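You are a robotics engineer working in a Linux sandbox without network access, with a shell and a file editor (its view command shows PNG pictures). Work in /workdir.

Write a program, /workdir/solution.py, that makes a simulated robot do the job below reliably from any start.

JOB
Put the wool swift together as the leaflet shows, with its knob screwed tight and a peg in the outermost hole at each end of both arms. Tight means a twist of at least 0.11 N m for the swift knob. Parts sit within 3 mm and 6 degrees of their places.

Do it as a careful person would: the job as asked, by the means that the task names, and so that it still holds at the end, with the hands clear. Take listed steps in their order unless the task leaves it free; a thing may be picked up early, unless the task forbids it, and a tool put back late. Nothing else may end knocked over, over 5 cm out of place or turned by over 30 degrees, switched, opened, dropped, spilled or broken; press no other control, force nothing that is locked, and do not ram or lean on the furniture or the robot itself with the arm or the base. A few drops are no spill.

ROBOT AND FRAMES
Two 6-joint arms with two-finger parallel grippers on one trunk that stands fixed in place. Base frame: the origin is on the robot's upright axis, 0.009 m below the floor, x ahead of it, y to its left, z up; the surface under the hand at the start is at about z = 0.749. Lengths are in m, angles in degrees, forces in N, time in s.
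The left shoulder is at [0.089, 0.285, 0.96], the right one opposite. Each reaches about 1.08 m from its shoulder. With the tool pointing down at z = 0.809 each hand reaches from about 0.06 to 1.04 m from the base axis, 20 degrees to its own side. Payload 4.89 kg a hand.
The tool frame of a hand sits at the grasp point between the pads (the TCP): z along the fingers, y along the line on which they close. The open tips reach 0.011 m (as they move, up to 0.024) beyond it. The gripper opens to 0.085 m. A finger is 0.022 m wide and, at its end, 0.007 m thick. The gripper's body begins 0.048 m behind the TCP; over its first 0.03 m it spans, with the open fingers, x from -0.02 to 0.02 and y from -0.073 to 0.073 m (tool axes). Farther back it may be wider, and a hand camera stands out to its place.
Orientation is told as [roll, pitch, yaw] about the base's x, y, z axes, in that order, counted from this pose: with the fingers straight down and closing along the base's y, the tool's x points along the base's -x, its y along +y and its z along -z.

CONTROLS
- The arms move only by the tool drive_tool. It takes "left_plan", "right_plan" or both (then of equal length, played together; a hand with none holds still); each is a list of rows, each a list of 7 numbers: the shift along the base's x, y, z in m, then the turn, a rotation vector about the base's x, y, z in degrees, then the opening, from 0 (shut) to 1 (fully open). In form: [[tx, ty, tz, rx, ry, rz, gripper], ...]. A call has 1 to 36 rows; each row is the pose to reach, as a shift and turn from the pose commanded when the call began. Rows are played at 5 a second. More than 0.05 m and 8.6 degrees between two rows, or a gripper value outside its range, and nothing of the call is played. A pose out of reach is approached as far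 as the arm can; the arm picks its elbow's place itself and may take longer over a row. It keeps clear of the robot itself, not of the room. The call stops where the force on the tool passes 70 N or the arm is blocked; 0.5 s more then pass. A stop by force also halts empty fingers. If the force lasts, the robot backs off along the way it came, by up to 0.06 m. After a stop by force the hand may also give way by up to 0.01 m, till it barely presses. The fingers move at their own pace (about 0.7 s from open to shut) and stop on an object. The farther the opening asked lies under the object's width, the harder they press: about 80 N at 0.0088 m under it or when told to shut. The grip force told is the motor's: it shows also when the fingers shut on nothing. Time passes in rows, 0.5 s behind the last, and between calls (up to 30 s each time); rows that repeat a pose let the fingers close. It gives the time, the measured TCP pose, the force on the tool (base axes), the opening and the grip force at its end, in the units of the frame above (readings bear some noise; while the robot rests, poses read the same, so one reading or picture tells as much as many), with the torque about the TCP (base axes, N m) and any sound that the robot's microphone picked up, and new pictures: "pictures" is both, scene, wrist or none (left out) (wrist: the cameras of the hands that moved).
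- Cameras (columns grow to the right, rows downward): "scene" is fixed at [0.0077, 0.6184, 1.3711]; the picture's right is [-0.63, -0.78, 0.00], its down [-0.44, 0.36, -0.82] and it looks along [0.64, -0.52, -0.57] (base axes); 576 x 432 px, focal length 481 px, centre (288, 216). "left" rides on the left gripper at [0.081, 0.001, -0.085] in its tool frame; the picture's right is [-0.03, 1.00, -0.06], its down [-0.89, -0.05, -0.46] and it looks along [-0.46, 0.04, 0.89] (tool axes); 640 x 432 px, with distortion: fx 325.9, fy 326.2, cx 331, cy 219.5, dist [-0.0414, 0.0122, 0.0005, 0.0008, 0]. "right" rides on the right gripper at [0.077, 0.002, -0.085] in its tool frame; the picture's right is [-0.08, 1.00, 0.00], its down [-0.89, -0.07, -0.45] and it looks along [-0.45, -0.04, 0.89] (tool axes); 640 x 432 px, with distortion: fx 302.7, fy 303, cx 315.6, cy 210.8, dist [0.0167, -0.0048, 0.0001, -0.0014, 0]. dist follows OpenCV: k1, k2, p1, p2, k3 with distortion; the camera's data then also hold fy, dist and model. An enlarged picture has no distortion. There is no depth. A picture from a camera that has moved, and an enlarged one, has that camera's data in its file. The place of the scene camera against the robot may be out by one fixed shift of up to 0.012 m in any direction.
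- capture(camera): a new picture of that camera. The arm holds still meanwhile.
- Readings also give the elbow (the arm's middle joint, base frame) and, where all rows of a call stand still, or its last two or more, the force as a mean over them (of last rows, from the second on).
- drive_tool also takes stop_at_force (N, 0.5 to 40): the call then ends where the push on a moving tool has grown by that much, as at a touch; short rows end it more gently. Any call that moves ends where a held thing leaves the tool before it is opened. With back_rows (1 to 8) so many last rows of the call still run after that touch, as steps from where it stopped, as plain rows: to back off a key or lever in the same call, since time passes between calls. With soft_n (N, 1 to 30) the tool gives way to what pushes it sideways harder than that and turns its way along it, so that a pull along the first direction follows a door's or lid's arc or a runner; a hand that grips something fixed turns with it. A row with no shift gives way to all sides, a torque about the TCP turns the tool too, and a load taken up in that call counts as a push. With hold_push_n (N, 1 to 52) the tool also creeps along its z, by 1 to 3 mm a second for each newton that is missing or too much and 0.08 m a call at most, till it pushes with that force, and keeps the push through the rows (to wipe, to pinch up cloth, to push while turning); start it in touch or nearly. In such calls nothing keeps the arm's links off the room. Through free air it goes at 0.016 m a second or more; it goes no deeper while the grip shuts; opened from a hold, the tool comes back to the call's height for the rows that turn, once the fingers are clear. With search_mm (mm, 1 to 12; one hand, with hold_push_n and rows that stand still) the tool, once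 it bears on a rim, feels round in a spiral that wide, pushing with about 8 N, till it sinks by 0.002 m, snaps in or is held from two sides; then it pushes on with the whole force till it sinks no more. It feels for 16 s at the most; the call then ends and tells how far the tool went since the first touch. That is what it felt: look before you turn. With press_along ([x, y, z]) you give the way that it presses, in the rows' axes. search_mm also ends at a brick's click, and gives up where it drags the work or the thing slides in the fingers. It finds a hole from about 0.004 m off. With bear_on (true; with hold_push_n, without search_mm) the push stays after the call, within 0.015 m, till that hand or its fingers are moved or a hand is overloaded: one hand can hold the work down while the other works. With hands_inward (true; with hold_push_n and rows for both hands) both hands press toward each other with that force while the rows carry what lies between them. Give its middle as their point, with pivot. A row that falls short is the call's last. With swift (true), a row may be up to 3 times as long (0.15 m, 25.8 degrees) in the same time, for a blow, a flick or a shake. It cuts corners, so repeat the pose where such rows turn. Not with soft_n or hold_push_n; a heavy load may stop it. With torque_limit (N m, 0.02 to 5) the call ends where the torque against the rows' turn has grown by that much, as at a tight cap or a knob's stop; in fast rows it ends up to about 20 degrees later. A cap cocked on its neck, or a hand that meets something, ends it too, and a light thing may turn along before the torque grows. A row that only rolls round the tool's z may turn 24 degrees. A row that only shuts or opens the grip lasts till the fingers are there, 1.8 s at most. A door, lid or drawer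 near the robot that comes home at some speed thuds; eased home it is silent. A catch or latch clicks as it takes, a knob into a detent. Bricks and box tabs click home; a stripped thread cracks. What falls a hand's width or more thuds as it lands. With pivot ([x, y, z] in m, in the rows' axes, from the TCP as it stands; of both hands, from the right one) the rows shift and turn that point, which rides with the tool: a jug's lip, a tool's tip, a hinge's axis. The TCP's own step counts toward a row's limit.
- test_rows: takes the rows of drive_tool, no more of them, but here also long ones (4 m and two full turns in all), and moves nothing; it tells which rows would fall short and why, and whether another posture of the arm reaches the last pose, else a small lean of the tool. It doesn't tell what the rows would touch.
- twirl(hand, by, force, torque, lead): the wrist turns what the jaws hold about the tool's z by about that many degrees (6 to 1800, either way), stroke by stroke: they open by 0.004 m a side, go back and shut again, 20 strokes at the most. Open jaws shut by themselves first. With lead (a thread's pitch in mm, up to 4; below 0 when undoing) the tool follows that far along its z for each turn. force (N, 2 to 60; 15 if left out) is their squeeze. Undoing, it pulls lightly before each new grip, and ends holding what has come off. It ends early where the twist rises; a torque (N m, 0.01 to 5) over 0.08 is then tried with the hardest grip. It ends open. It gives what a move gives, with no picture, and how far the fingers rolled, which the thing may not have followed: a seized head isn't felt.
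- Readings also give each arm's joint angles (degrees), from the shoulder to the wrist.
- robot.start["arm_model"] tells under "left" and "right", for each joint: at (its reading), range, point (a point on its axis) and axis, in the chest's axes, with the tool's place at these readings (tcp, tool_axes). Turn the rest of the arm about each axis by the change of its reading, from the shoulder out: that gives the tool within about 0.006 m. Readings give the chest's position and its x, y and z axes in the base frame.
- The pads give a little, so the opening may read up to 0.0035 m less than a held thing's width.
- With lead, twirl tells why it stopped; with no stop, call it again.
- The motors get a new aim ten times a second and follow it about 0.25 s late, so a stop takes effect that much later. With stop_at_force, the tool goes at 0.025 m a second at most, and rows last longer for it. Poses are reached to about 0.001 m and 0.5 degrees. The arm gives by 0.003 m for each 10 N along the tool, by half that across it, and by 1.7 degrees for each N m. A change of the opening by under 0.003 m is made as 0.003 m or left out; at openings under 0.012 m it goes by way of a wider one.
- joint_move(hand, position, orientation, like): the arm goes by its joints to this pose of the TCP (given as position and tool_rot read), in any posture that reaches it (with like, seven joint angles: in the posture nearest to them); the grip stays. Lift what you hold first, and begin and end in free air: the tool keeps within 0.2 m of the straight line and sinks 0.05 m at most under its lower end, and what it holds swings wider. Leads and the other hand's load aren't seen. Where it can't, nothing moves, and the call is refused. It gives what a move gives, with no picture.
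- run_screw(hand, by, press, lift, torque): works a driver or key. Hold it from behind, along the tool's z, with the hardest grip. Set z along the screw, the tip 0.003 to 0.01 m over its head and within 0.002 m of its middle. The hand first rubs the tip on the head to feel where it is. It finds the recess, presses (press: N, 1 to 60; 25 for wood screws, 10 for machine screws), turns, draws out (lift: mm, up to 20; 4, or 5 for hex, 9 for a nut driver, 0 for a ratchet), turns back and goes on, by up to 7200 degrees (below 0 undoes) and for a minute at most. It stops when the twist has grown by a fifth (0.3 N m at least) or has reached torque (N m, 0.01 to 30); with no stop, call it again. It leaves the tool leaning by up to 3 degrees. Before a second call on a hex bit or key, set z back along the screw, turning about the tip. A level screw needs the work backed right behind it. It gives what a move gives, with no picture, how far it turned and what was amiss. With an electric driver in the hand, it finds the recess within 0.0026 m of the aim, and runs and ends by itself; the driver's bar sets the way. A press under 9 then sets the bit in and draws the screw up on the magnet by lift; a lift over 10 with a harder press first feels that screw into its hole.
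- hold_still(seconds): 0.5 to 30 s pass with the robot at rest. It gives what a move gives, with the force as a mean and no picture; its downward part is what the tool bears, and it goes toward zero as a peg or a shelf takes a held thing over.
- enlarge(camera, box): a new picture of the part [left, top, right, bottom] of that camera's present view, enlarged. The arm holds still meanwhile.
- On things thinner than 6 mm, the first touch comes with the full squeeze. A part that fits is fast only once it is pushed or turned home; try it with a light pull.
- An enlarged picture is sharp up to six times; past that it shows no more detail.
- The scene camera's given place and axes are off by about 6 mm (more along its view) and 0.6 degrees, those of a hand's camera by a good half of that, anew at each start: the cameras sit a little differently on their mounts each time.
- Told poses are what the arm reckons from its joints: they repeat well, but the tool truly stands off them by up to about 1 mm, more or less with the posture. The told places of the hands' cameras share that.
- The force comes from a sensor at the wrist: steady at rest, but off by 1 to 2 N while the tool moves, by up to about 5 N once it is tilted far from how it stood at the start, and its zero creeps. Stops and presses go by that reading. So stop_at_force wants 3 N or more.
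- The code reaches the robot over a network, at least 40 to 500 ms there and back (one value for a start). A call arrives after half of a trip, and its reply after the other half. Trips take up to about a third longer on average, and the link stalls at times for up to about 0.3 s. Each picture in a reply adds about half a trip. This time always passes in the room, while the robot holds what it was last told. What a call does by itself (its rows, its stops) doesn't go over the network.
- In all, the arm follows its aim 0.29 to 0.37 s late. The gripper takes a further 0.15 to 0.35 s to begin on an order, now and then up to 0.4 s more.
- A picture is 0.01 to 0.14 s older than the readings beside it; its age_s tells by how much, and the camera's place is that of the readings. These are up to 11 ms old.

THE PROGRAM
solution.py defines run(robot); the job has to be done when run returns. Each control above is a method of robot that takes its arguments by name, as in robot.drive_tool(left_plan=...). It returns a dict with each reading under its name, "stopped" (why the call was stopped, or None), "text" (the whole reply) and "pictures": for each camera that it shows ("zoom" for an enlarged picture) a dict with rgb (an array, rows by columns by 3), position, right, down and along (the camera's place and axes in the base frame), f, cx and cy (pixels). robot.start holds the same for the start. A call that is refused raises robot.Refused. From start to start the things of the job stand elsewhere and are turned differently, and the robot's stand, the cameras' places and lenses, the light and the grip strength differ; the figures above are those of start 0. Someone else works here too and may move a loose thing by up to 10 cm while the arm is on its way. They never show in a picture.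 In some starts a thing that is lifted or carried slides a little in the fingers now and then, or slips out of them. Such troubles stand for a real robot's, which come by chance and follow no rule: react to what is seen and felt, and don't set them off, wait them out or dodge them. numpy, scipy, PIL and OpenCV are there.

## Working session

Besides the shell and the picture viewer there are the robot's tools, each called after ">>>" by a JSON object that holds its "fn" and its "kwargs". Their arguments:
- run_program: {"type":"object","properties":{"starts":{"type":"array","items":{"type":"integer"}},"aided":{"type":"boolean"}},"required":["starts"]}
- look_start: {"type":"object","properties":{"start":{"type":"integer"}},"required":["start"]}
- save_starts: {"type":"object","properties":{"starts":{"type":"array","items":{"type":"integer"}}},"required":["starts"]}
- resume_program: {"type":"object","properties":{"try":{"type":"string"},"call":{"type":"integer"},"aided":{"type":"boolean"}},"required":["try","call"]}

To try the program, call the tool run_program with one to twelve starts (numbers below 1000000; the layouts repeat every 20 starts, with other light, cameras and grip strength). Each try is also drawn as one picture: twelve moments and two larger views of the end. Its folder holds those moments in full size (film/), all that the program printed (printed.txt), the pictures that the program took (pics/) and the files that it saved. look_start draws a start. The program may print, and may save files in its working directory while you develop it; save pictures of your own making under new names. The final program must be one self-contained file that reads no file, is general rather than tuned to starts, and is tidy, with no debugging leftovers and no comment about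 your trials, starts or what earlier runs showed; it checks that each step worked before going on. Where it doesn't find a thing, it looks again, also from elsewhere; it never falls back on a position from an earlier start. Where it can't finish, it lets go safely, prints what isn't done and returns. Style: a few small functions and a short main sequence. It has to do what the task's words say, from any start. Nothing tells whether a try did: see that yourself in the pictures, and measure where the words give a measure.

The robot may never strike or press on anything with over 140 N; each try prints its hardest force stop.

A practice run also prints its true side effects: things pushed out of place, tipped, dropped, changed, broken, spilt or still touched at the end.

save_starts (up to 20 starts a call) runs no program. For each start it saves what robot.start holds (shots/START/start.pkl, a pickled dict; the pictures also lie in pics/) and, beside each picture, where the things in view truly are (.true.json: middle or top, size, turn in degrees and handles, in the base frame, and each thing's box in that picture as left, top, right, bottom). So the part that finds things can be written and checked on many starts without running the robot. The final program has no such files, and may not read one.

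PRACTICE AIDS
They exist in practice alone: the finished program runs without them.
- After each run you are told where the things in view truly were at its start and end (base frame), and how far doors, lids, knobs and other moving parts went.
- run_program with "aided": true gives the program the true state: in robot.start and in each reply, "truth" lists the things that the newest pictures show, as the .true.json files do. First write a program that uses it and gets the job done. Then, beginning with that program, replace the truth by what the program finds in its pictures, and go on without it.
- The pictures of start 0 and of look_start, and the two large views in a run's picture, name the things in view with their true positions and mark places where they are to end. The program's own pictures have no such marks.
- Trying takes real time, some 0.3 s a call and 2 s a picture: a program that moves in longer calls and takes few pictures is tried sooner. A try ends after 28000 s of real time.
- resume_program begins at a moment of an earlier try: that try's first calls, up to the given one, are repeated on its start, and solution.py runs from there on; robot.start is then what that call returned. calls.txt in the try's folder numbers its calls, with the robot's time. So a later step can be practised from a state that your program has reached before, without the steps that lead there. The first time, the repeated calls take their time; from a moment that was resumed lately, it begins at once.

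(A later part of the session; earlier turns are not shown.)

```bash
cd /workdir && cat src/h_job.py src/z_debug.py; cat work/ed.py work/dev.py work/show.py work/pics.py work/mk.sh work/exp_head.py
```

```text
# ---------------------------------------------------------------- the job

def inspect(bench, seat, hand):
    """The part that sits on this seat, as measured in close-ups from one side or, failing that, another."""
    sway = 8 if seat.kind == "peg" else 3
    for yaw in (seat.yaw, hand.easy_yaw(seat.pos) + 60):
        part, support = fit(seat, side_views(bench, hand, seat, yaw), (sway, sway, 2), (0, 0, yaw_doubt(seat)))
        if support > 0.35 and abs(part.pos[2] - seat.pos[2]) < 3 * MM:
            return part
    raise Trouble(f"the {seat.kind} does not sit in its place")


def set_up_foot(bench):
    """Stand the spindle foot where there is room for the whole swift."""
    locate(bench, "lower arm")
    foot = locate(bench, "spindle foot")
    site = choose_site(bench, foot)
    clear_way(bench, site, site)
    if not np.allclose(site.placed(np.eye(3)), foot.placed(np.eye(3))):
        hand, site = fetch(bench, foot, site)
        put(bench, hand, site, bench.level + 0.003)
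        hand.release()
        foot = inspect(bench, site, hand)
    bench.forget(foot)
    bench.swift.append(foot)


def next_seat(bench):
    seat = seats(bench.swift[0])[len(bench.swift)]
    if seat.kind == "knob":
        return seat.standing_at(bench.spindle.pos[2] - 4 * MM)
    return replace(seat, rot=bench.swift[-1].turned(90).rot) if seat.kind == "upper arm" else seat


def wound_back(hand, knob):
    """The knob, turned so that the hand on it has a whole stroke ahead."""
    return knob.turned(hand.easy_yaw(knob.pos) + 162 - knob.yaw)


def stroke(hand):
    """Turn the held knob as far as the wrist goes, and tell whether it is tight. The push keeps the feet still."""
    resisted = any(hand.swing(-157.5, hand.held.pos, 4.5, hold_push_n=20, torque_limit=0.08) for _ in range(2))
    for _ in range(8 * resisted):
        if hand.torque[2] < TIGHT:
            hand.swing(-3, hand.held.pos, 0.8, hold_push_n=20)
    tight = hand.torque[2] >= TIGHT
    hand.drive(np.zeros((5, 6)), hold_push_n=2)
    return tight


def add_part(bench):
    """Put the next part of the stack on the spindle."""
    seat = next_seat(bench)
    part = locate(bench, seat.kind, seat)
    clear_way(bench, seat, bench.swift[0])
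    hand, seat = fetch(bench, part, seat)
    if seat.kind == "knob":
        seat = wound_back(hand, seat)
    tip = measure(bench.spindle, side_views(bench, hand, bench.spindle, seat.yaw), shift=(3, 3, 0.7))
    seat = seat.moved_with(bench.spindle, tip)
    bench.shift_swift(bench.spindle, tip)
    put(bench, hand, seat, tip.pos[2])
    if seat.kind == "knob" and hand.held:
        stroke(hand)
    hand.release()
    bench.swift.append(inspect(bench, seat, hand))


def tighten(bench):
    """Screw the knob down stroke by stroke."""
    hand, knob, _ = plan_grip(bench, bench.swift[-1])
    knob = wound_back(hand, reach_round(bench, hand, knob))
    for _ in range(12):
        hand.go(grip_pose(knob))
        hand.shut_on(knob)
        tight = stroke(hand)
        knob = replace(knob, pos=hand.held.pos * (1, 1, 0) + (knob.pos[2] - PITCH * 315 / 360) * UP)
        hand.release()
        if tight:
            break
    else:
        raise Trouble("the knob did not come tight")
    bench.swift[-1] = inspect(bench, seats(bench.swift[0])[-1], hand)
    bench.tight = True


def sight(hand, end):
    """Measure the held peg's tip and the arm's end under it in one picture."""
    view = hand.look(end.raised(0.02))
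    hand.held = measure(hand.held, [view], shift=(0.5, 0.5, 0))
    return measure(end, [view], shift=(1.5, 3, 0))


def enters(hand, end):
    """Sink the held peg's tip and tell whether it is in the hole. On the rim it tips the arm with hardly any force."""
    hand.feel_to(hand.tool.raised(end.pos[2] - 3.5 * MM - hand.held.base[2]), step=0.0015)
    return fit(end, [hand.look(end.raised(0.02))], (0.3, 0.3, 3))[0].pos[2] > end.pos[2] - 1.5 * MM


def set_peg(bench, end):
    """Stand a peg in the outermost hole at this end of an arm. The camera is surest of the way along the arm."""
    seat = end.beside("peg", z=SIZES["peg"][2]).turned(90)
    hand, seat = fetch(bench, locate(bench, "peg", seat), seat)
    end = measure(end, side_views(bench, hand, end, seat.yaw), shift=(4, 15, 2), turn=(0, 0, 5))
    seat.pos = end.pos + seat.size[2] * UP
    travel(bench, hand, hand.bringing(seat))
    bench.swift.append(seat)
    for across in (0, 0, 0.5, -0.5, 1, -1):
        poise(hand, seat.standing_at(end.pos[2]))
        end = sight(hand, end)
        hand.aim(lambda: sight(hand, end).placed(np.array([0, across * MM, 0])))
        if enters(hand, end):
            hand.feel_to(hand.tool.raised(seat.pos[2] + MM - hand.held.pos[2]), step=0.0015)
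            hand.release()
            return
        hand.go(hand.tool.raised(0.02), 0.002)
    raise Trouble("a peg did not go into its hole")


def empty_ends(bench):
    """The ends of the arms that have no peg. Pegs that were set earlier are looked at again."""
    for peg in bench.swift[len(STACK):]:
        try:
            inspect(bench, peg, plan_grip(bench, peg)[0])
        except Trouble:
            bench.swift.remove(peg)
    ends = [end for arm in bench.swift if arm.kind in ARMS for end in arm_ends(arm)]
    return [end for end in ends if all(peg.distance(end.pos) > 0.05 for peg in bench.swift[len(STACK):])]


def assemble(bench):
    """Do whatever is left of the job."""
    if not bench.swift:
        set_up_foot(bench)
    while len(bench.swift) < len(STACK):
        add_part(bench)
    if not bench.tight:
        tighten(bench)
    while ends := empty_ends(bench):
        for end in ends:
            set_peg(bench, end)


def run(robot):
    bench = Bench(robot)
    for aside in (0, 0.04, -0.04, 0.02, -0.02, 0.06):
        try:
            survey(bench, aside)
            assemble(bench)
            break
        except (Trouble, robot.Refused) as trouble:
            print(f"Trouble: {trouble}.")
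            let_go(bench)
    else:
        steps = [f"fit the {kind}" for kind in STACK] + ["tighten the knob"] + [f"set peg {n + 1}" for n in range(4)]
        print("Not done:", ", ".join(steps[len(bench.swift) + bench.tight:]))
    for hand in bench.hands:
        hand.park()
    for hand in bench.hands:
        hand.go(hand.first_tool)


# ================================================================ development only
import pickle, time, traceback
np.set_printoptions(precision=4, suppress=True, linewidth=200)
_log = open("log.txt", "w"); _rec = {"fits": [], "surveys": []}
def log(*a): print(*a, file=_log, flush=True)
def _meta(v): return ({k: x for k, x in v.picture.items() if k != "rgb"}, v.mount.copy(), len(v.rgb))
def _t(t): return (t.kind, t.pos.copy(), t.rot.copy(), t.scale)
_fit = fit
def fit(thing, views, *a, **kw):
    kw.update(zip(("shift", "turn", "scale"), a))
    t, q = _fit(thing, views, **kw)
    log("  FIT %d %s n=%d q=%.2f" % (len(_rec["fits"]), thing.kind, len(views), q), t.pos, "d", np.round(thing.local(t.pos) * 1000, 1),
        "r", np.round(Rotation.from_matrix(thing.rot.T @ t.rot).as_rotvec(degrees=True), 1), "yaw %.1f s %.3f" % (t.yaw, t.scale))
    _rec["fits"].append((_t(thing), [_meta(v) for v in views], kw, _t(t), q, traceback.extract_stack()[-2].name))
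    return t, q
_drive = Hand.drive
def _logged_drive(self, rows, **kw):
    try: return _drive(self, rows, **kw)
    finally:
        r = self.reply
        log("%4d %6.1f %s n=%d" % (self.robot.calls, r["time_s"], self.side[0], len(rows)), self.tool.pos, r[self.side + "_tool_rot"], "w%.1f" % (self.width * 1000), "F", self.force, "Tz", self.torque[2],
            {k: v for k, v in kw.items() if k != "pivot"} or "", (r["stopped"] or "")[:110])
Hand.drive = _logged_drive
_read = Hand.read
def _kept_read(self, reply): self.reply = reply; _read(self, reply)
Hand.read = _kept_read
_map_init = TableMap.__init__
def _kept_map(self, views, z): _rec["surveys"].append(([_meta(v) for v in views], z)); _map_init(self, views, z)
TableMap.__init__ = _kept_map
_find = TableMap.find
def _logged_find(self, kind, *a):
    t = _find(self, kind, *a); log("  MAP", kind, t.pos, "yaw %.0f score %.2f" % (t.yaw, self.score)); return t
TableMap.find = _logged_find
_calibrate = calibrate
def calibrate(hand, hole):
    p = _calibrate(hand, hole); log("CAL", hand.side, hand.mount, p.pos, p.scale); return p
class _Counted:
    def __init__(self, robot): self.r, self.calls, self.start, self.Refused = robot, 0, robot.start, robot.Refused
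    def __getattr__(self, name):
        def call(**kw):
            self.calls += 1
            r = getattr(self.r, name)(**kw)
            for t in r.get("truth") or []:
                line = (t["name"], t["centre"], t["yaw"], t["tilt"], t["foot_top_z"])
                if str(line) not in _truths: _truths.add(str(line)); log("      TRUTH", *line)
            for k in r:
                if "sound" in k or "heard" in k: log("   SOUND", r[k]); print(self.calls, "sound", r[k])
            return r
        return call
_truths = set()
def _traced(name):
    f = globals()[name]
    def g(bench, *a, **kw):
        log("==", name, *[getattr(x, "kind", getattr(x, "side", x)) for x in a], "call", bench.hands[0].robot.calls)
        if name in ("add_part", "set_peg", "straighten_arms"):
            _rec.setdefault("states", {})[bench.hands[0].robot.calls] = (name, bench.level, bench.scale, [h.mount.copy() for h in bench.hands], [_t(t) for t in bench.swift], [_t(t) for t in bench.loose])
        try: return f(bench, *a, **kw)
        except Trouble as t: log("!! TROUBLE in", name, t); raise
    globals()[name] = g
for _n in "survey locate fetch set_down put tighten inspect check_pegs set_peg add_part let_go set_up_foot".split():
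    if _n in globals(): _traced(_n)
_run = run
def run(robot):
    t0 = time.time(); robot = _Counted(robot)
    try: _run(robot)
    except Exception as e: print("CRASH", repr(e)[:300], [(f.name, f.lineno) for f in traceback.extract_tb(e.__traceback__)][1:]); log(traceback.format_exc())
    finally:
        pickle.dump(_rec, open("rec.pkl", "wb")); print("calls", robot.calls, "real %.0f s" % (time.time() - t0), "cpu %.0f" % time.process_time())
def sub(p,*pairs):
    p='/workdir/src/'+p; s=open(p).read()
    for a,b in pairs:
        if isinstance(a,tuple):
            i=s.index(a[0]); j=s.index(a[1],i) if a[1] else len(s); s=s[:i]+b+s[j:]
        else:
            assert s.count(a)==1,(p,a,s.count(a)); s=s.replace(a,b)
    open(p,'w').write(s)
import json,glob,os,sys,pickle,time
from PIL import Image
for f in sorted(glob.glob('/workdir/src/[a-y]_*.py')): exec(compile(open(f).read(),f,'exec'))
np.set_printoptions(precision=4,suppress=True,linewidth=160)
def load(path,mount=None):
    p=json.load(open(path[:-4]+'.json')); p={k:(np.array(v) if isinstance(v,list) else v) for k,v in p.items()}
    p['rgb']=np.array(Image.open(path).convert('RGB')); return View(p,np.zeros(6) if mount is None else mount)
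def overlay(view,*things,gain=1):
    im=np.clip(255*(view.rgb/255.)**(1/gain),0,255).astype(np.uint8).copy()
    for t,c in zip(things,[(255,255,0),(255,0,255),(0,255,255)]):
        for p in outline(t,view)[0]: cv2.circle(im,tuple(int(round(x*8)) for x in p),9,c,-1,cv2.LINE_AA,3)
    return im
def sheet(ims,name,cols=3,w=640):
    ims=[cv2.resize(i,(w,w*435//640),interpolation=cv2.INTER_AREA) for i in ims]
    while len(ims)%cols: ims.append(ims[0]*0)
    Image.fromarray(np.vstack([np.hstack(ims[i:i+cols]) for i in range(0,len(ims),cols)])).save('/workdir/work/'+name+'.png')
class Rec:
    def __init__(s,run):
        s.run=glob.glob('/workdir/runs/'+run)[0] if not run.startswith('/') else run
        s.r=pickle.load(open(s.run+'/rec.pkl','rb')); s.idx={}
        for f in sorted(glob.glob(s.run+'/pics/*.json')):
            if f.endswith('true.json'): continue
            j=json.load(open(f)); s.idx[s.key(j)]=f[:-5]+'.png'
    def key(s,j): return tuple(np.round([*j['position'],*j['along'],j['cx'],j['cy'],j.get('age_s',0)],4))
    def view(s,m):
        v=load(s.idx[s.key(m[0])],m[1].copy()); v.rgb=v.rgb[:m[2]]; return v
    def fit(s,i):
        g,vs,kw,t,q,who=s.r['fits'][i]; return Thing(*g),[s.view(m) for m in vs],kw,Thing(*t),q
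    def survey(s,i=-1):
        vs,z=s.r['surveys'][i]; return [s.view(m) for m in vs],z
def label(im,t): cv2.putText(im,t,(8,30),0,0.9,(0,255,255),2); return im
exec(open('/workdir/work/dev.py').read())
ims=[]; cols=int(os.environ.get('C',4)); w=int(os.environ.get('W',480))
for a in sys.argv[1:]:
    if '_' in a: R=Rec(a); continue
    g,vs,kw,t,q=R.fit(int(a))
    if os.environ.get('REFIT'): t,q=fit(g,vs,**kw)
    ims+=[label(overlay(v,*([] if os.environ.get('RAW') else [t]),gain=1.4),'%s %s %.2f'%(a,t.kind,q)) for v in vs]
sheet(ims,'o',cols,w)
exec(open('/workdir/work/dev.py').read())
ims=[]
for a in sys.argv[1:]:
    if '_' in a: run=a; continue
    for f in sorted(glob.glob('/workdir/runs/%s/pics/%03d_*.png'%(run,int(a)))):
        im=np.array(Image.open(f).convert('RGB'))[::-1,::-1]; ims.append(label(np.clip(255*(im/255.)**0.75,0,255).astype(np.uint8).copy(),a))
sheet(ims,'o',int(os.environ.get('C',4)),int(os.environ.get('W',400)))
# experiment build: library + resume helpers + stdin
cd /workdir; (cat src/[a-y]_*.py; echo "import pickle"; echo "np.set_printoptions(precision=2, suppress=True, linewidth=200)"; cat work/resume_head.py -) > solution.py; python work/names.py | head -1
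import numpy as np
class X:
    def __init__(s, robot, side="right"): s.robot, s.side = robot, side; s.show(robot.start, "start")
    def show(s, r, tag=""):
        h = s.side
        tr = [(t["name"][6:9], t["centre"], t["tilt"], t["foot_top_z"]) for t in r.get("truth") or [] if t["name"] in ("swift arm", "swift peg")]
        arms = " ".join("%d[%d]" % (t[2] if t[2] < 90 else 180 - t[2], round((t[3][1] - t[3][0]) * 1000)) for t in tr if t[0] == "arm")
        pegs = " ".join("%s/%d" % (t[1], t[2]) for t in tr if t[0] == "peg" and (t[1][2] > 0.83 or t[2] > 10))
        if h + "_position" in r: print(tag, r["time_s"], r[h + "_position"], r[h + "_tool_rot"][:2], r[h + "_ft_force"], "arms", arms, pegs, r.get("sound", ""), (r["stopped"] or "")[:30])
        else: print(tag, r.get("time_s"), "arms", arms, pegs)
        return r
    def drive(s, rows, tag="", grip=0, **kw):
        return s.show(s.robot.drive_tool(**{s.side + "_plan": [[*map(float, row), grip] for row in rows]}, **kw), tag)
    def move(s, x, y, z, n=1, **kw):
        return s.drive([[x * k / n / 1000, y * k / n / 1000, z * k / n / 1000, 0, 0, 0] for k in range(1, n + 1)], "%.1f %.1f %.1f" % (x, y, z), **kw)
    def wait(s, t=0.5): return s.show(s.robot.hold_still(seconds=t), "wait")
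    def peek(s): return s.show(s.robot.test_rows(**{s.side + "_plan": [[0, 0, 0, 0, 0, 0, 0]]}), "peek")
```

```bash
cd /workdir && grep -n "FIT\|==\|!!" runs/033_start5024/log.txt | sed -n '/set_peg/,$p' | cut -c1-170 | head -110
```

```text
606:== set_peg arm end call 427
607:== locate peg peg call 427
612:  FIT 88 peg n=2 q=0.93 [ 0.6539 -0.2333  0.8537] d [ 2.5 -3.5  0.1] r [0. 0. 0.] yaw 82.7 s 1.017
613:== fetch peg peg call 431
616:  FIT 89 peg n=1 q=0.90 [ 0.6541 -0.2335  0.8537] d [-0.1 -0.2  0. ] r [0. 0. 0.] yaw 82.7 s 1.017
627:  FIT 90 arm end n=2 q=0.96 [0.7402 0.0187 0.8111] d [ 2.3 -1.5  1. ] r [ 0.   0.  -0.4] yaw 5.4 s 1.017
632:  FIT 91 peg n=1 q=0.90 [0.7406 0.0195 0.9426] d [ 0.7 -0.  -0.1] r [ 0.2  0.  -0. ] yaw 95.9 s 1.017
633:  FIT 92 peg n=1 q=0.89 [0.7405 0.02   0.9422] d [ 1.1 -0.  -0.5] r [ 0.2  0.2 -0. ] yaw 95.9 s 1.017
636:  FIT 93 peg n=1 q=1.00 [0.7402 0.0186 0.9355] d [-0.2 -0.   0. ] r [0. 0. 0.] yaw 95.9 s 1.017
637:  FIT 94 arm end n=1 q=0.82 [0.7406 0.0188 0.8111] d [0.4 0.1 0. ] r [0. 0. 0.] yaw 5.4 s 1.017
638:  FIT 95 peg n=1 q=1.00 [0.7402 0.0185 0.9355] d [-0. -0. -0.] r [0. 0. 0.] yaw 95.9 s 1.017
639:  FIT 96 arm end n=1 q=0.79 [0.7406 0.0188 0.8111] d [ 0. -0.  0.] r [0. 0. 0.] yaw 5.4 s 1.017
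642:  FIT 97 peg n=1 q=1.00 [0.741  0.0188 0.9352] d [-0.  -0.1  0. ] r [0. 0. 0.] yaw 95.9 s 1.017
643:  FIT 98 arm end n=1 q=0.81 [0.7405 0.0186 0.8111] d [-0.1 -0.2  0. ] r [0. 0. 0.] yaw 5.4 s 1.017
646:  FIT 99 peg n=1 q=1.00 [0.7407 0.0188 0.9349] d [ 0.1 -0.  -0. ] r [0. 0. 0.] yaw 95.9 s 1.017
647:  FIT 100 arm end n=1 q=0.77 [0.7404 0.0187 0.8111] d [-0.2 -0.1  0. ] r [0. 0. 0.] yaw 5.4 s 1.017
650:  FIT 101 arm end n=1 q=0.66 [0.7405 0.0188 0.8102] d [-0.1 -0.  -0.9] r [0. 0. 0.] yaw 5.4 s 1.017
656:== set_peg arm end call 455
657:== locate peg peg call 455
661:  FIT 102 peg n=2 q=0.89 [ 0.6225 -0.2737  0.8536] d [ 2.5 -2.9 -0.1] r [0. 0. 0.] yaw 82.7 s 1.017
662:== fetch peg peg call 460
665:  FIT 103 peg n=1 q=0.88 [ 0.6228 -0.2738  0.8536] d [ 0.  -0.3  0. ] r [0. 0. 0.] yaw 82.7 s 1.017
676:  FIT 104 arm end n=2 q=0.91 [ 0.354  -0.0181  0.8115] d [-0.7 -1.3  1.4] r [ 0.   0.  -0.5] yaw -174.6 s 1.017
681:  FIT 105 peg n=1 q=0.91 [ 0.3542 -0.0175  0.9434] d [ 0.5 -0.2  0.2] r [-0.2 -0.   0. ] yaw 95.8 s 1.017
682:  FIT 106 peg n=1 q=0.86 [ 0.3538 -0.0147  0.9406] d [ 3.3 -0.1 -2.6] r [-0.2  0.8  0. ] yaw 95.8 s 1.017
685:  FIT 107 peg n=1 q=0.99 [ 0.3535 -0.0186  0.9357] d [-0.3  0.2  0. ] r [0. 0. 0.] yaw 95.8 s 1.017
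686:  FIT 108 arm end n=1 q=0.80 [ 0.3541 -0.0182  0.8115] d [-0.1  0.1  0. ] r [0. 0. 0.] yaw -174.6 s 1.017
687:  FIT 109 peg n=1 q=0.98 [ 0.3535 -0.0186  0.9357] d [-0.  0.  0.] r [0. 0. 0.] yaw 95.8 s 1.017
688:  FIT 110 arm end n=1 q=0.81 [ 0.3541 -0.0181  0.8115] d [ 0. -0.  0.] r [0. 0. 0.] yaw -174.6 s 1.017
691:  FIT 111 peg n=1 q=0.98 [ 0.3538 -0.0186  0.9357] d [-0. -0. -0.] r [0. 0. 0.] yaw 95.7 s 1.017
692:  FIT 112 arm end n=1 q=0.85 [ 0.3541 -0.018   0.8115] d [-0.1 -0.2  0. ] r [0. 0. 0.] yaw -174.6 s 1.017
694:  FIT 113 peg n=1 q=0.96 [ 0.354  -0.0178  0.936 ] d [-0.2 -0.2 -0. ] r [0. 0. 0.] yaw 95.8 s 1.017
695:  FIT 114 arm end n=1 q=0.79 [ 0.3541 -0.0182  0.8115] d [-0. -0.  0.] r [0. 0. 0.] yaw -174.6 s 1.017
701:  FIT 115 arm end n=1 q=0.64 [ 0.354  -0.0183  0.8103] d [ 0.1  0.2 -1.3] r [0. 0. 0.] yaw -174.6 s 1.017
708:== set_peg arm end call 484
709:== locate peg peg call 484
713:  FIT 116 peg n=2 q=0.84 [ 0.7161 -0.1522  0.8536] d [ 2.8 -4.  -0.1] r [0. 0. 0.] yaw 82.7 s 1.017
714:== fetch peg peg call 489
717:  FIT 117 peg n=1 q=0.89 [ 0.7161 -0.1523  0.8536] d [-0.  -0.1  0. ] r [0. 0. 0.] yaw 82.7 s 1.017
727:  FIT 118 arm end n=2 q=0.98 [ 0.5659 -0.1927  0.8099] d [-0.1 -0.   0.1] r [ 0.   0.  -0.4] yaw -84.4 s 1.017
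733:  FIT 119 peg n=1 q=0.88 [ 0.5665 -0.1932  0.9419] d [ 0.6 -0.3  0.2] r [-0.3 -0.   0. ] yaw 6.0 s 1.017
734:  FIT 120 peg n=1 q=0.88 [ 0.5663 -0.1932  0.9421] d [ 0.4 -0.3  0.4] r [-0.3 -0.1  0. ] yaw 6.0 s 1.017
737:  FIT 121 peg n=1 q=0.99 [ 0.5655 -0.1918  0.9339] d [-0.4 -0.  -0. ] r [0. 0. 0.] yaw 6.5 s 1.017
738:  FIT 122 arm end n=1 q=0.82 [ 0.566  -0.1929  0.8099] d [0.2 0.1 0. ] r [0. 0. 0.] yaw -84.4 s 1.017
739:  FIT 123 peg n=1 q=1.00 [ 0.5654 -0.1918  0.9339] d [-0.1 -0.   0. ] r [0. 0. 0.] yaw 6.5 s 1.017
740:  FIT 124 arm end n=1 q=0.79 [ 0.566  -0.1929  0.8099] d [-0.  -0.1  0. ] r [0. 0. 0.] yaw -84.4 s 1.017
743:  FIT 125 peg n=1 q=0.99 [ 0.5658 -0.193   0.9342] d [-0.2  0.2 -0. ] r [0. 0. 0.] yaw 6.5 s 1.017
744:  FIT 126 arm end n=1 q=0.79 [ 0.5658 -0.1928  0.8099] d [-0.1 -0.2  0. ] r [0. 0. 0.] yaw -84.4 s 1.017
746:  FIT 127 peg n=1 q=1.00 [ 0.5659 -0.193   0.9342] d [-0.  0. -0.] r [0. 0. 0.] yaw 6.5 s 1.017
747:  FIT 128 arm end n=1 q=0.79 [ 0.5659 -0.1929  0.8099] d [-0.1 -0.2  0. ] r [0. 0. 0.] yaw -84.4 s 1.017
750:  FIT 129 peg n=1 q=1.00 [ 0.5659 -0.1927  0.934 ] d [0.  0.1 0. ] r [0. 0. 0.] yaw 6.5 s 1.017
751:  FIT 130 arm end n=1 q=0.80 [ 0.5658 -0.1928  0.8099] d [-0.1 -0.2  0. ] r [0. 0. 0.] yaw -84.4 s 1.017
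754:  FIT 131 arm end n=1 q=0.65 [ 0.566  -0.1928  0.8097] d [-0.1 -0.1 -0.1] r [0. 0. 0.] yaw -84.4 s 1.017
761:== set_peg arm end call 515
762:== locate peg peg call 515
767:  FIT 132 peg n=2 q=0.95 [ 0.6847 -0.1933  0.8535] d [ 2.1 -3.5 -0.2] r [0. 0. 0.] yaw 82.7 s 1.017
768:== fetch peg peg call 521
771:  FIT 133 peg n=1 q=0.91 [ 0.6844 -0.1931  0.8535] d [-0.1 -0.3  0. ] r [0. 0. 0.] yaw -97.3 s 1.017
781:  FIT 134 arm end n=2 q=0.26 [0.5318 0.1893 0.8127] d [-2.8 -6.5  2.9] r [ 0.   0.  -1.5] yaw 94.6 s 1.017
782:!! TROUBLE in set_peg the arm end was not seen where it should be
783:== let_go call 531
784:== set_down left peg call 531
785:== put left peg 0.7569064712569725 call 531
790:  FIT 135 peg n=1 q=0.82 [ 0.6833 -0.1934  0.8888] d [ 0.2 -0.3 -0.1] r [ 0.6 -0.2  0. ] yaw -97.0 s 1.017
791:  FIT 136 peg n=1 q=0.84 [ 0.6832 -0.1939  0.8881] d [ 0.8 -0.4 -0.8] r [ 0.6  0.  -0. ] yaw -97.0 s 1.017
805:== survey 0.04 call 541
823:== inspect peg left call 569
826:  FIT 137 peg n=2 q=0.94 [0.741  0.0182 0.9059] d [-0.6 -0.7 -1.8] r [0. 0. 0.] yaw 95.9 s 1.017
827:== inspect peg left call 573
830:  FIT 138 peg n=2 q=0.96 [ 0.3539 -0.0193  0.9064] d [-1.2  0.2 -1.7] r [0. 0. 0.] yaw 95.9 s 1.017
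831:== inspect peg right call 577
836:  FIT 139 peg n=2 q=0.14 [ 0.5636 -0.1916  0.9079] d [-2.2  1.3  1.4] r [0. 0. 0.] yaw 6.1 s 1.017
839:  FIT 140 peg n=2 q=0.07 [ 0.5676 -0.2001  0.9006] d [ 0.9 -7.5 -5.8] r [0. 0. 0.] yaw 6.1 s 1.017
840:!! TROUBLE in inspect the peg does not sit in its place
841:== set_peg arm end call 587
842:== locate peg peg call 587
845:  FIT 141 peg n=2 q=0.09 [ 0.6517 -0.2307  0.8538] d [ 4.9 -0.9  0.2] r [0. 0. 0.] yaw 83.0 s 1.017
848:  FIT 142 peg n=2 q=0.08 [ 0.6248 -0.2715  0.8538] d [ 5.2 -4.5  0.2] r [0. 0. 0.] yaw 83.0 s 1.017
851:  FIT 143 peg n=2 q=0.06 [ 0.7139 -0.1497  0.8536] d [ 4.8 -1.9 -0. ] r [0. 0. 0.] yaw 83.0 s 1.017
854:  FIT 144 peg n=2 q=0.91 [ 0.6844 -0.1922  0.8538] d [ 3.  -3.2  0.1] r [0. 0. 0.] yaw 83.0 s 1.017
855:== fetch peg peg call 603
858:  FIT 145 peg n=1 q=0.87 [ 0.6842 -0.1923  0.8538] d [-0.1  0.2  0. ] r [0. 0. 0.] yaw 83.0 s 1.017
869:  FIT 146 arm end n=2 q=0.16 [ 0.5595 -0.1988  0.81  ] d [ 5.3 -7.   0.2] r [ 0.  0. -1.] yaw -84.9 s 1.017
870:!! TROUBLE in set_peg the arm end was not seen where it should be
871:== let_go call 613
873:== set_down right peg call 614
874:== put right peg 0.7571687258569807 call 614
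879:  FIT 147 peg n=1 q=0.90 [ 0.6836 -0.1917  0.8892] d [ 0.3 -0.   0. ] r [-0.3  0.1  0. ] yaw 82.9 s 1.017
880:  FIT 148 peg n=1 q=0.90 [ 0.6837 -0.1915  0.889 ] d [ 0.5 -0.1 -0.2] r [-0.3  0.2  0. ] yaw 82.9 s 1.017
897:== survey -0.04 call 626
915:== inspect peg left call 654
918:  FIT 149 peg n=2 q=0.93 [0.741  0.0184 0.906 ] d [-0.4 -0.7 -1.7] r [0. 0. 0.] yaw 95.9 s 1.017
919:== inspect peg left call 658
922:  FIT 150 peg n=2 q=0.94 [ 0.3537 -0.0192  0.9065] d [-1.1  0.4 -1.6] r [0. 0. 0.] yaw 95.9 s 1.017
923:== set_peg arm end call 662
924:== locate peg peg call 662
929:  FIT 151 peg n=2 q=0.12 [ 0.6518 -0.2302  0.8537] d [ 5.4 -0.9  0.1] r [0. 0. 0.] yaw 83.0 s 1.017
932:  FIT 152 peg n=2 q=0.12 [ 0.6153 -0.2929  0.8538] d [-17.2   2.2   0.2] r [0. 0. 0.] yaw 83.0 s 1.017
935:  FIT 153 peg n=2 q=0.07 [ 0.7135 -0.1493  0.8537] d [ 5.2 -1.4  0.1] r [0. 0. 0.] yaw 83.0 s 1.017
938:  FIT 154 peg n=2 q=0.90 [ 0.6842 -0.1922  0.8538] d [ 3.  -3.   0.2] r [0. 0. 0.] yaw 83.0 s 1.017
939:== fetch peg peg call 680
942:  FIT 155 peg n=1 q=0.89 [ 0.6841 -0.192   0.8538] d [0.3 0.1 0. ] r [0. 0. 0.] yaw 83.0 s 1.017
951:  FIT 156 arm end n=2 q=0.23 [ 0.5592 -0.1896  0.8087] d [-3.8 -6.3 -1. ] r [ 0.   0.  -0.8] yaw -84.7 s 1.017
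952:!! TROUBLE in set_peg the arm end was not seen where it should be
953:== let_go call 690
955:== set_down right peg call 691
956:== put right peg 0.7572291085792563 call 691
961:  FIT 157 peg n=1 q=0.90 [ 0.6849 -0.1921  0.8895] d [ 0.5 -0.1  0. ] r [ 0.4  0.1 -0. ] yaw 82.8 s 1.017
962:  FIT 158 peg n=1 q=0.89 [ 0.685  -0.1918  0.8893] d [ 0.8 -0.1 -0.2] r [ 0.4  0.2 -0. ] yaw 82.8 s 1.017
973:== survey 0.02 call 700
```

```bash
cd /workdir && C=4 W=400 python work/show.py 033_start5024 134 146 033_start5008 118 033_start5017 106
```

```text
(no output)
```

View /workdir/work/o.png

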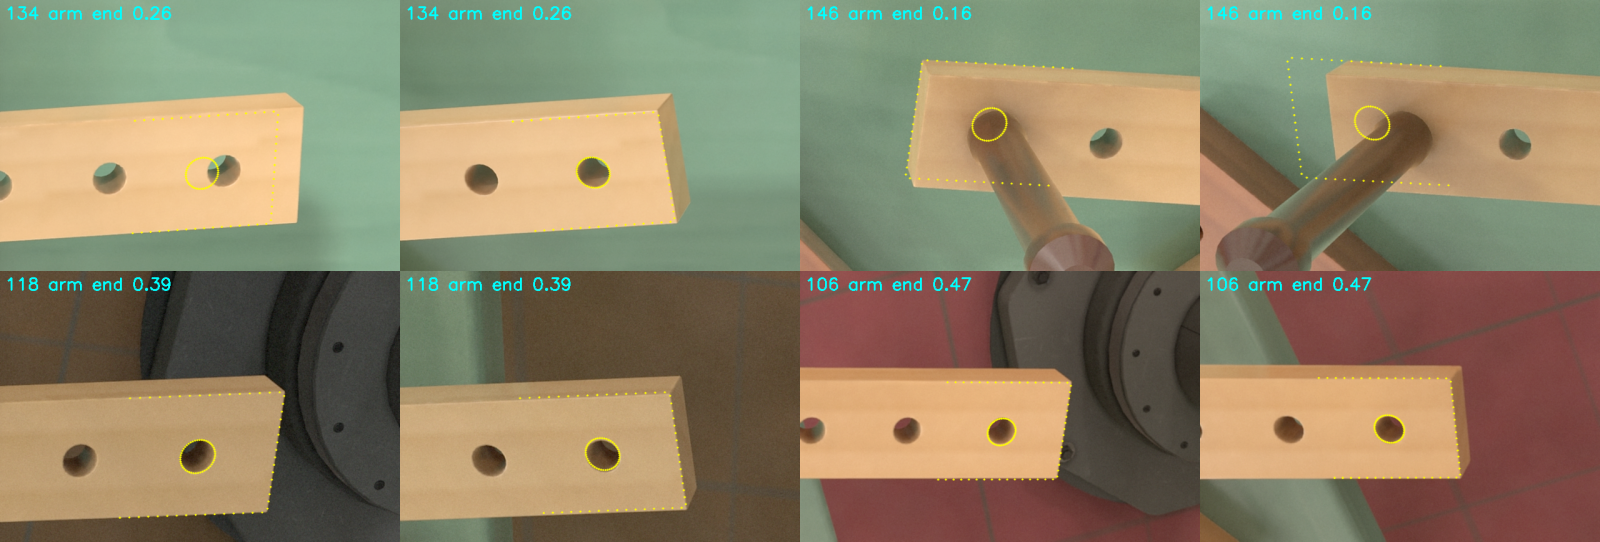

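```bash
cd /workdir && grep -n "FIT 14[89] \|FIT 17[05] " runs/033_start5036/log.txt | cut -c1-60; awk '/FIT 150 /,/FIT 172 /' runs/033_start5036/log.txt | cut -c1-190
```

```text
793:  FIT 148 arm end n=1 q=0.84 [ 0.8273 -0.035   0.8228] d
796:  FIT 149 arm end n=1 q=0.70 [ 0.8275 -0.0352  0.8239] d
923:  FIT 170 peg n=2 q=0.06 [ 0.6894 -0.2579  0.9182] d [ 5
944:  FIT 175 peg n=2 q=0.00 [ 0.8356 -0.0403  0.9175] d [-6
  FIT 150 peg n=2 q=0.94 [ 0.7186 -0.5415  0.8664] d [-1.4 -0.5  0.5] r [0. 0. 0.] yaw 113.7 s 1.000
== fetch peg peg call 585
 586 1195.1 r n=3 [ 0.7187 -0.5418  0.9623] [-0.1, -0.3, -66.0] w32.8 F [ 0.6  1.1 -0.4] Tz -0.03  
 587 1198.5 r n=13 [ 0.7184 -0.5418  0.9027] [0.3, 0.0, -66.5] w32.8 F [0.  1.5 0.2] Tz -0.03 {'stop_at_force': 5} 
  FIT 151 peg n=1 q=0.91 [ 0.7186 -0.5415  0.8664] d [ 0.1 -0.   0. ] r [0. 0. 0.] yaw -66.3 s 1.000
 589 1202.0 r n=11 [ 0.7184 -0.5417  0.8543] [-0.4, 0.2, -66.5] w32.8 F [0.1 1.3 1.1] Tz -0.04 {'stop_at_force': 5} 
 590 1204.2 r n=4 [ 0.7184 -0.5417  0.8543] [-0.4, 0.2, -66.5] w16.4 F [0.1 1.4 0.8] Tz -0.04  
      TRUTH swift peg [0.718, -0.542, 0.994] 51.0 0 [0.939, 1.049]
 591 1206.8 r n=9 [ 0.7179 -0.5411  1.0369] [-0.4, 0.2, -66.5] w16.4 F [0.2 1.1 0.1] Tz -0.04  
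      TRUTH swift peg [0.568, -0.168, 0.993] -161.0 0 [0.938, 1.048]
 592 1211.6 r n=20 [ 0.5684 -0.1688  1.0366] [0.0, -0.1, 81.4] w16.4 F [ 0.2  1.4 -0.4] Tz -0.04  
      TRUTH swift peg [0.546, -0.113, 0.993] -139.0 1 [0.938, 1.048]
 593 1213.2 r n=4 [ 0.5466 -0.1136  1.0363] [0.2, -0.1, 103.7] w16.4 F [ 0.8 -0.2 -0.6] Tz -0.03  
      TRUTH swift peg [0.37, -0.154, 0.994] -140.0 0 [0.939, 1.049]
 595 1215.5 r n=6 [ 0.3707 -0.1546  1.0368] [0.1, 0.0, 103.2] w16.4 F [0.4 0.8 0.5] Tz -0.05  
  FIT 152 arm end n=2 q=0.77 [ 0.4556 -0.1228  0.8234] d [ 0.2 -1.7  1. ] r [ 0.   0.  -0.1] yaw -166.8 s 1.000
      TRUTH swift peg [0.456, -0.122, 0.993] -140.0 0 [0.939, 1.048]
 597 1217.5 r n=4 [ 0.456  -0.1226  1.0368] [-0.3, 0.3, 103.2] w16.4 F [0.5 1.  0. ] Tz -0.03  
      TRUTH swift peg [0.455, -0.122, 0.898] -140.0 1 [0.843, 0.953]
 598 1222.6 r n=21 [ 0.456  -0.1225  0.9412] [0.3, 0.1, 103.2] w16.4 F [1.1 0.6 0.6] Tz -0.04 {'stop_at_force': 5} 
  FIT 153 peg n=1 q=0.85 [ 0.4554 -0.1222  0.9534] d [0.6 0.6 0.1] r [ 0.3 -0.1 -0. ] yaw 103.2 s 1.000
  FIT 154 peg n=1 q=0.85 [ 0.4553 -0.122   0.9532] d [ 0.8  0.6 -0.1] r [ 0.3  0.  -0. ] yaw 103.2 s 1.000
      TRUTH swift peg [0.456, -0.123, 0.89] -139.0 0 [0.835, 0.945]
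 600 1224.5 r n=3 [ 0.4563 -0.1233  0.9334] [-0.3, 0.3, 103.7] w16.4 F [0.7 0.7 0.7] Tz -0.02 {'stop_at_force': 5} 
  FIT 155 peg n=1 q=0.99 [ 0.4557 -0.1229  0.9456] d [ 0.1 -0.2  0. ] r [0. 0. 0.] yaw 103.7 s 1.000
  FIT 156 arm end n=1 q=0.83 [ 0.4551 -0.1228  0.8234] d [ 0.5 -0.1  0. ] r [0. 0. 0.] yaw -166.8 s 1.000
      TRUTH swift peg [0.456, -0.123, 0.89] -139.0 0 [0.836, 0.945]
  FIT 157 peg n=1 q=0.99 [ 0.4558 -0.1227  0.9456] d [ 0.1 -0.1  0. ] r [0. 0. 0.] yaw 103.7 s 1.000
  FIT 158 arm end n=1 q=0.81 [ 0.4551 -0.1228  0.8234] d [ 0.  -0.1  0. ] r [0. 0. 0.] yaw -166.8 s 1.000
      TRUTH swift peg [0.455, -0.123, 0.89] -139.0 0 [0.835, 0.945]
 603 1226.9 r n=4 [ 0.4553 -0.1234  0.9335] [-0.3, 0.3, 103.7] w16.4 F [0.8 1.6 0.3] Tz -0.04  
  FIT 159 peg n=1 q=0.99 [ 0.4548 -0.1229  0.9457] d [-0.1 -0.1 -0. ] r [0. 0. 0.] yaw 103.7 s 1.000
  FIT 160 arm end n=1 q=0.82 [ 0.4553 -0.1229  0.8234] d [-0.2  0.1  0. ] r [0. 0. 0.] yaw -166.8 s 1.000
 605 1228.9 r n=4 [ 0.4557 -0.1234  0.9335] [-0.3, 0.3, 103.7] w16.4 F [1.4 0.6 0.5] Tz -0.04  
  FIT 161 peg n=1 q=0.99 [ 0.4553 -0.1229  0.9457] d [-0. -0. -0.] r [0. 0. 0.] yaw 103.7 s 1.000
  FIT 162 arm end n=1 q=0.82 [ 0.4553 -0.1228  0.8234] d [-0.2  0.   0. ] r [0. 0. 0.] yaw -166.8 s 1.000
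      TRUTH swift arm [0.641, -0.079, 0.815] -167.0 179 [0.804, 0.826]
      TRUTH swift washer [0.641, -0.079, 0.826] 75.0 1 [0.823, 0.829]
      TRUTH swift peg [0.597, 0.107, 0.863] -117.0 0 [0.808, 0.918]
      TRUTH swift peg [0.827, -0.035, 0.866] -40.0 1 [0.811, 0.921]
      TRUTH swift peg [0.456, -0.123, 0.874] -139.0 0 [0.819, 0.929]
 607 1232.5 r n=12 [ 0.4559 -0.123   0.9177] [-0.2, 0.3, 103.7] w16.4 F [0.3 1.3 0.3] Tz -0.01 {'stop_at_force': 5} 
      TRUTH swift peg [0.456, -0.123, 0.874] -139.0 0 [0.82, 0.929]
  FIT 163 arm end n=1 q=0.56 [ 0.4548 -0.1229  0.8206] d [ 0.2 -0.  -2.8] r [0. 0. 0.] yaw -166.8 s 1.000
      TRUTH swift spindle foot [0.639, -0.079, 0.794] 58.0 0 [0.748, 0.841]
      TRUTH swift cross foot [0.639, -0.08, 0.758] -32.0 180 [0.748, 0.768]
      TRUTH swift spacer [0.639, -0.08, 0.785] 129.0 0 [0.768, 0.802]
      TRUTH swift arm [0.64, -0.079, 0.815] 118.0 0 [0.807, 0.823]
      TRUTH swift arm [0.64, -0.079, 0.815] -152.0 180 [0.807, 0.823]
      TRUTH swift washer [0.639, -0.079, 0.826] 87.0 0 [0.823, 0.828]
      TRUTH swift washer [0.639, -0.079, 0.805] -57.0 0 [0.802, 0.807]
      TRUTH swift peg [0.647, -0.297, 0.756] 103.0 89 [0.743, 0.769]
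      TRUTH swift peg [0.563, 0.026, 0.765] -159.0 75 [0.74, 0.791]
      TRUTH swift peg [0.792, 0.116, 0.76] -153.0 84 [0.742, 0.777]
      TRUTH swift peg [0.455, -0.123, 0.894] -140.0 0 [0.839, 0.949]
      TRUTH swift knob [0.639, -0.079, 0.841] 137.0 0 [0.83, 0.852]
      TRUTH washer rest [0.758, 0.153, 0.759] -123.0 0 [0.748, 0.769]
   SOUND thud
 609 1236.1 r n=12 [ 0.4556 -0.1234  0.9376] [-0.3, 0.3, 103.7] w16.4 F [0.4 1.4 0.4] Tz -0.05  
      TRUTH swift peg [0.456, -0.122, 0.898] -141.0 0 [0.843, 0.953]
 610 1237.3 r n=2 [ 0.4562 -0.1228  0.9415] [-0.3, 0.3, 103.2] w16.4 F [ 1.   0.8 -0.3] Tz -0.04 {'stop_at_force': 5} 
  FIT 164 peg n=1 q=0.84 [ 0.4559 -0.1227  0.9536] d [-0.4 -0.  -0.1] r [ 0.2 -0.1 -0. ] yaw 103.2 s 1.000
  FIT 165 peg n=1 q=0.84 [ 0.4558 -0.1226  0.9535] d [-0.3 -0.  -0.2] r [ 0.2 -0.1 -0. ] yaw 103.2 s 1.000
      TRUTH swift peg [0.455, -0.123, 0.89] -141.0 0 [0.835, 0.945]
 612 1239.2 r n=3 [ 0.4556 -0.1233  0.933 ] [-0.7, 0.4, 103.2] w16.4 F [0.6 1.4 0.7] Tz -0.03 {'stop_at_force': 5} 
      TRUTH swift peg [0.456, -0.123, 0.89] -141.0 0 [0.835, 0.945]
  FIT 166 peg n=1 q=1.00 [ 0.4551 -0.1232  0.9451] d [0.1 0.1 0. ] r [0. 0. 0.] yaw 103.2 s 1.000
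  FIT 167 arm end n=1 q=0.29 [ 0.4546 -0.1171  0.8234] d [-0.8 -5.7  0. ] r [0. 0. 0.] yaw -166.8 s 1.000
!! TROUBLE in set_peg the arm end was not seen where it should be
== let_go call 613
 614 1241.2 l n=4 [0.4203 0.6001 1.0803] [-0.2, 0.3, -0.2] w47.6 F [-0.2 -0.2 -0.7] Tz -0.03  
== set_down right peg call 614
== put right peg 0.7713802949513061 call 614
      TRUTH swift peg [0.455, -0.123, 0.994] -141.0 0 [0.939, 1.049]
 615 1243.2 r n=6 [ 0.4555 -0.1234  1.0371] [-0.7, 0.4, 103.2] w16.4 F [ 1.   0.7 -0.1] Tz -0.05  
      TRUTH swift peg [0.684, -0.487, 0.993] 72.0 0 [0.938, 1.048]
 616 1248.0 r n=20 [ 0.6841 -0.4869  1.0364] [-0.8, 0.3, -44.3] w16.4 F [0.  1.1 0.3] Tz -0.03  
      TRUTH swift peg [0.718, -0.541, 0.993] 50.0 0 [0.938, 1.048]
 617 1249.6 r n=4 [ 0.7178 -0.5409  1.0366] [-0.8, 0.3, -66.4] w16.4 F [1.1 0.8 0. ] Tz -0.04  
      TRUTH swift peg [0.718, -0.543, 0.846] 50.0 0 [0.791, 0.901]
 618 1256.6 r n=31 [ 0.7177 -0.5424  0.8891] [-0.8, 0.3, -66.3] w16.4 F [ 1.2  1.  -0.3] Tz -0.02 {'stop_at_force': 5} 
  FIT 168 peg n=1 q=0.81 [ 0.7183 -0.5424  0.9012] d [ 0. -0. -0.] r [-0.1  0.2 -0. ] yaw -66.3 s 1.000
  FIT 169 peg n=1 q=0.82 [ 0.7183 -0.5425  0.901 ] d [ 0.1 -0.  -0.2] r [-0.1  0.2 -0. ] yaw -66.3 s 1.000
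      TRUTH swift peg [0.719, -0.542, 0.838] 49.0 0 [0.783, 0.893]
 620 1258.5 r n=3 [ 0.7184 -0.5418  0.8809] [-0.8, 0.3, -66.8] w16.4 F [0.3 1.6 0.6] Tz -0.03 {'stop_at_force': 5} 
      TRUTH swift peg [0.718, -0.542, 0.838] 49.0 0 [0.783, 0.893]
 621 1260.1 r n=4 [ 0.7185 -0.5417  0.8816] [-0.8, 0.3, -66.8] w16.4 F [ 1.1  1.7 -0.6] Tz -0.02  
      TRUTH swift peg [0.718, -0.541, 0.838] 49.0 0 [0.783, 0.893]
 622 1261.7 r n=4 [ 0.7176 -0.5411  0.8813] [-0.8, 0.3, -66.8] w16.4 F [ 0.4  0.9 -0.9] Tz -0.02  
 623 1263.3 r n=4 [ 0.7176 -0.5413  0.8812] [-0.8, 0.3, -66.8] w16.4 F [0.8 1.1 0.2] Tz -0.02  
 624 1265.0 r n=4 [ 0.7178 -0.5417  0.8811] [-0.8, 0.3, -66.8] w16.4 F [ 0.6  0.7 -0.1] Tz -0.04  
      TRUTH swift peg [0.718, -0.542, 0.811] 49.0 0 [0.756, 0.866]
 625 1268.1 r n=12 [ 0.718  -0.5418  0.8542] [-0.8, 0.3, -66.8] w16.4 F [-0.5  1.2  1.3] Tz -0.03 {'stop_at_force': 5} stopped in row 12 (right hand): the force on the tool changed by as muc
 626 1270.3 r n=4 [ 0.718  -0.5418  0.8542] [-0.8, 0.3, -66.8] w32.8 F [-0.7  1.4  0.6] Tz -0.02  
 627 1271.9 r n=4 [ 0.718  -0.5417  0.8542] [-0.8, 0.3, -66.8] w32.8 F [-0.4  1.4  0.9] Tz -0.02  
== survey -0.04 call 627
 628 1274.5 r n=9 [ 0.7182 -0.5423  1.03  ] [-0.8, 0.3, -66.8] w32.8 F [ 0.3  1.8 -0.9] Tz -0.04  
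 629 1277.3 r n=10 [ 0.4203 -0.5993  1.0799] [0.0, 0.1, 0.1] w32.8 F [1.  1.1 0.1] Tz -0.02  
 630 1279.5 l n=7 [0.4599 0.4096 1.1402] [0.0, 5.7, -0.2] w47.6 F [ 0.1  0.3 -1.5] Tz -0.03  
 632 1282.3 l n=9 [0.4602 0.1099 1.1402] [-0.1, 6.0, 0.3] w47.6 F [ 0.1  0.1 -1.4] Tz -0.02  
 634 1284.4 l n=5 [0.6196 0.1104 1.1397] [0.1, 0.1, -0.1] w47.6 F [-0.2 -0.5 -0.7] Tz -0.02  
 636 1286.5 l n=5 [0.7603 0.1099 1.14  ] [-0.1, -13.6, -0.1] w47.6 F [-0.1 -0.3 -0.4] Tz -0.01  
 638 1289.3 l n=9 [0.7603 0.4103 1.1406] [0.1, -14.0, -0.2] w47.6 F [ 0.2 -0.8 -0.7] Tz 0.02  
 640 1291.4 l n=5 [0.6198 0.4101 1.1398] [0.0, -0.6, 0.2] w47.6 F [ 0.7 -0.3 -0.4] Tz -0.03  
 642 1294.3 l n=9 [0.4198 0.5994 1.08  ] [0.0, 0.3, 0.1] w47.6 F [ 0.1 -0.7 -0.9] Tz -0.01  
 643 1296.1 r n=5 [ 0.4593 -0.4903  1.1394] [-0.1, 5.9, 0.0] w32.8 F [-0.1  0.5 -0.8] Tz -0.03  
 645 1298.9 r n=9 [ 0.4603 -0.1896  1.1406] [-0.1, 5.9, 0.0] w32.8 F [ 0.4  0.5 -0.3] Tz -0.01  
 647 1301.0 r n=5 [ 0.6203 -0.1905  1.1396] [0.2, 0.2, 0.1] w32.8 F [ 0.5  1.1 -0.3] Tz -0.03  
 649 1303.0 r n=5 [ 0.7599 -0.1901  1.1401] [0.0, -13.9, -0.2] w32.8 F [-0.2  2.  -0.2] Tz -0.13  
 651 1305.9 r n=9 [ 0.7596 -0.4898  1.1404] [0.1, -14.3, -0.1] w32.8 F [-0.4  2.1 -0.1] Tz -0.11  
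 653 1308.0 r n=5 [ 0.6203 -0.4894  1.1396] [0.0, 0.0, 0.0] w32.8 F [-0.3  0.7 -0.5] Tz -0.02  
 655 1310.5 r n=7 [ 0.4202 -0.6003  1.08  ] [0.1, 0.0, -0.1] w32.8 F [ 1.4  1.6 -0.3] Tz -0.03  
  MAP peg block [ 0.7258 -0.4658  0.7709] yaw 84 score 1.18
== inspect peg right call 655
 656 1316.5 r n=12 [ 0.7159 -0.3222  1.0418] [-0.3, 0.3, 13.2] w32.8 F [-0.7  1.1 -1. ] Tz -0.03  
 658 1318.5 r n=5 [ 0.6881 -0.2006  1.0423] [0.0, -0.1, 13.7] w32.8 F [-0.1  0.9 -0.1] Tz -0.03  
  FIT 170 peg n=2 q=0.06 [ 0.6894 -0.2579  0.9182] d [ 5.9  6.4 -0.4] r [0. 0. 0.] yaw 13.2 s 1.000
 660 1321.5 r n=8 [ 0.7489 -0.2799  1.0418] [0.3, -0.2, 61.7] w32.8 F [-0.8  1.  -0.5] Tz -0.03  
 662 1323.6 r n=5 [ 0.6379 -0.2209  1.042 ] [-0.3, -0.1, 61.7] w32.8 F [ 0.7  0.6 -0.1] Tz -0.02  
  FIT 171 peg n=2 q=0.02 [ 0.6912 -0.2656  0.9189] d [ 5.9 -1.5  0.3] r [0. 0. 0.] yaw 13.2 s 1.000
!! TROUBLE in inspect the peg does not sit in its place
== inspect peg left call 663
 664 1327.3 r n=12 [ 0.4197 -0.5995  1.0802] [0.0, 0.0, 0.3] w32.8 F [ 0.5  0.8 -0.9] Tz -0.04  
 665 1331.3 l n=16 [0.6295 0.0502 1.0416] [0.2, -0.1, 13.1] w47.6 F [-0.7  0.1 -0.8] Tz -0.01  
 667 1333.5 l n=5 [0.6005 0.1724 1.0415] [-0.2, 0.2, 13.4] w47.6 F [ 0.3 -0.5 -0.9] Tz -0.02  
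  FIT 172 peg n=2 q=0.00 [0.5974 0.1117 0.9192] d [0.6 4.7 0.4] r [0. 0. 0.] yaw 13.2 s 1.000
```

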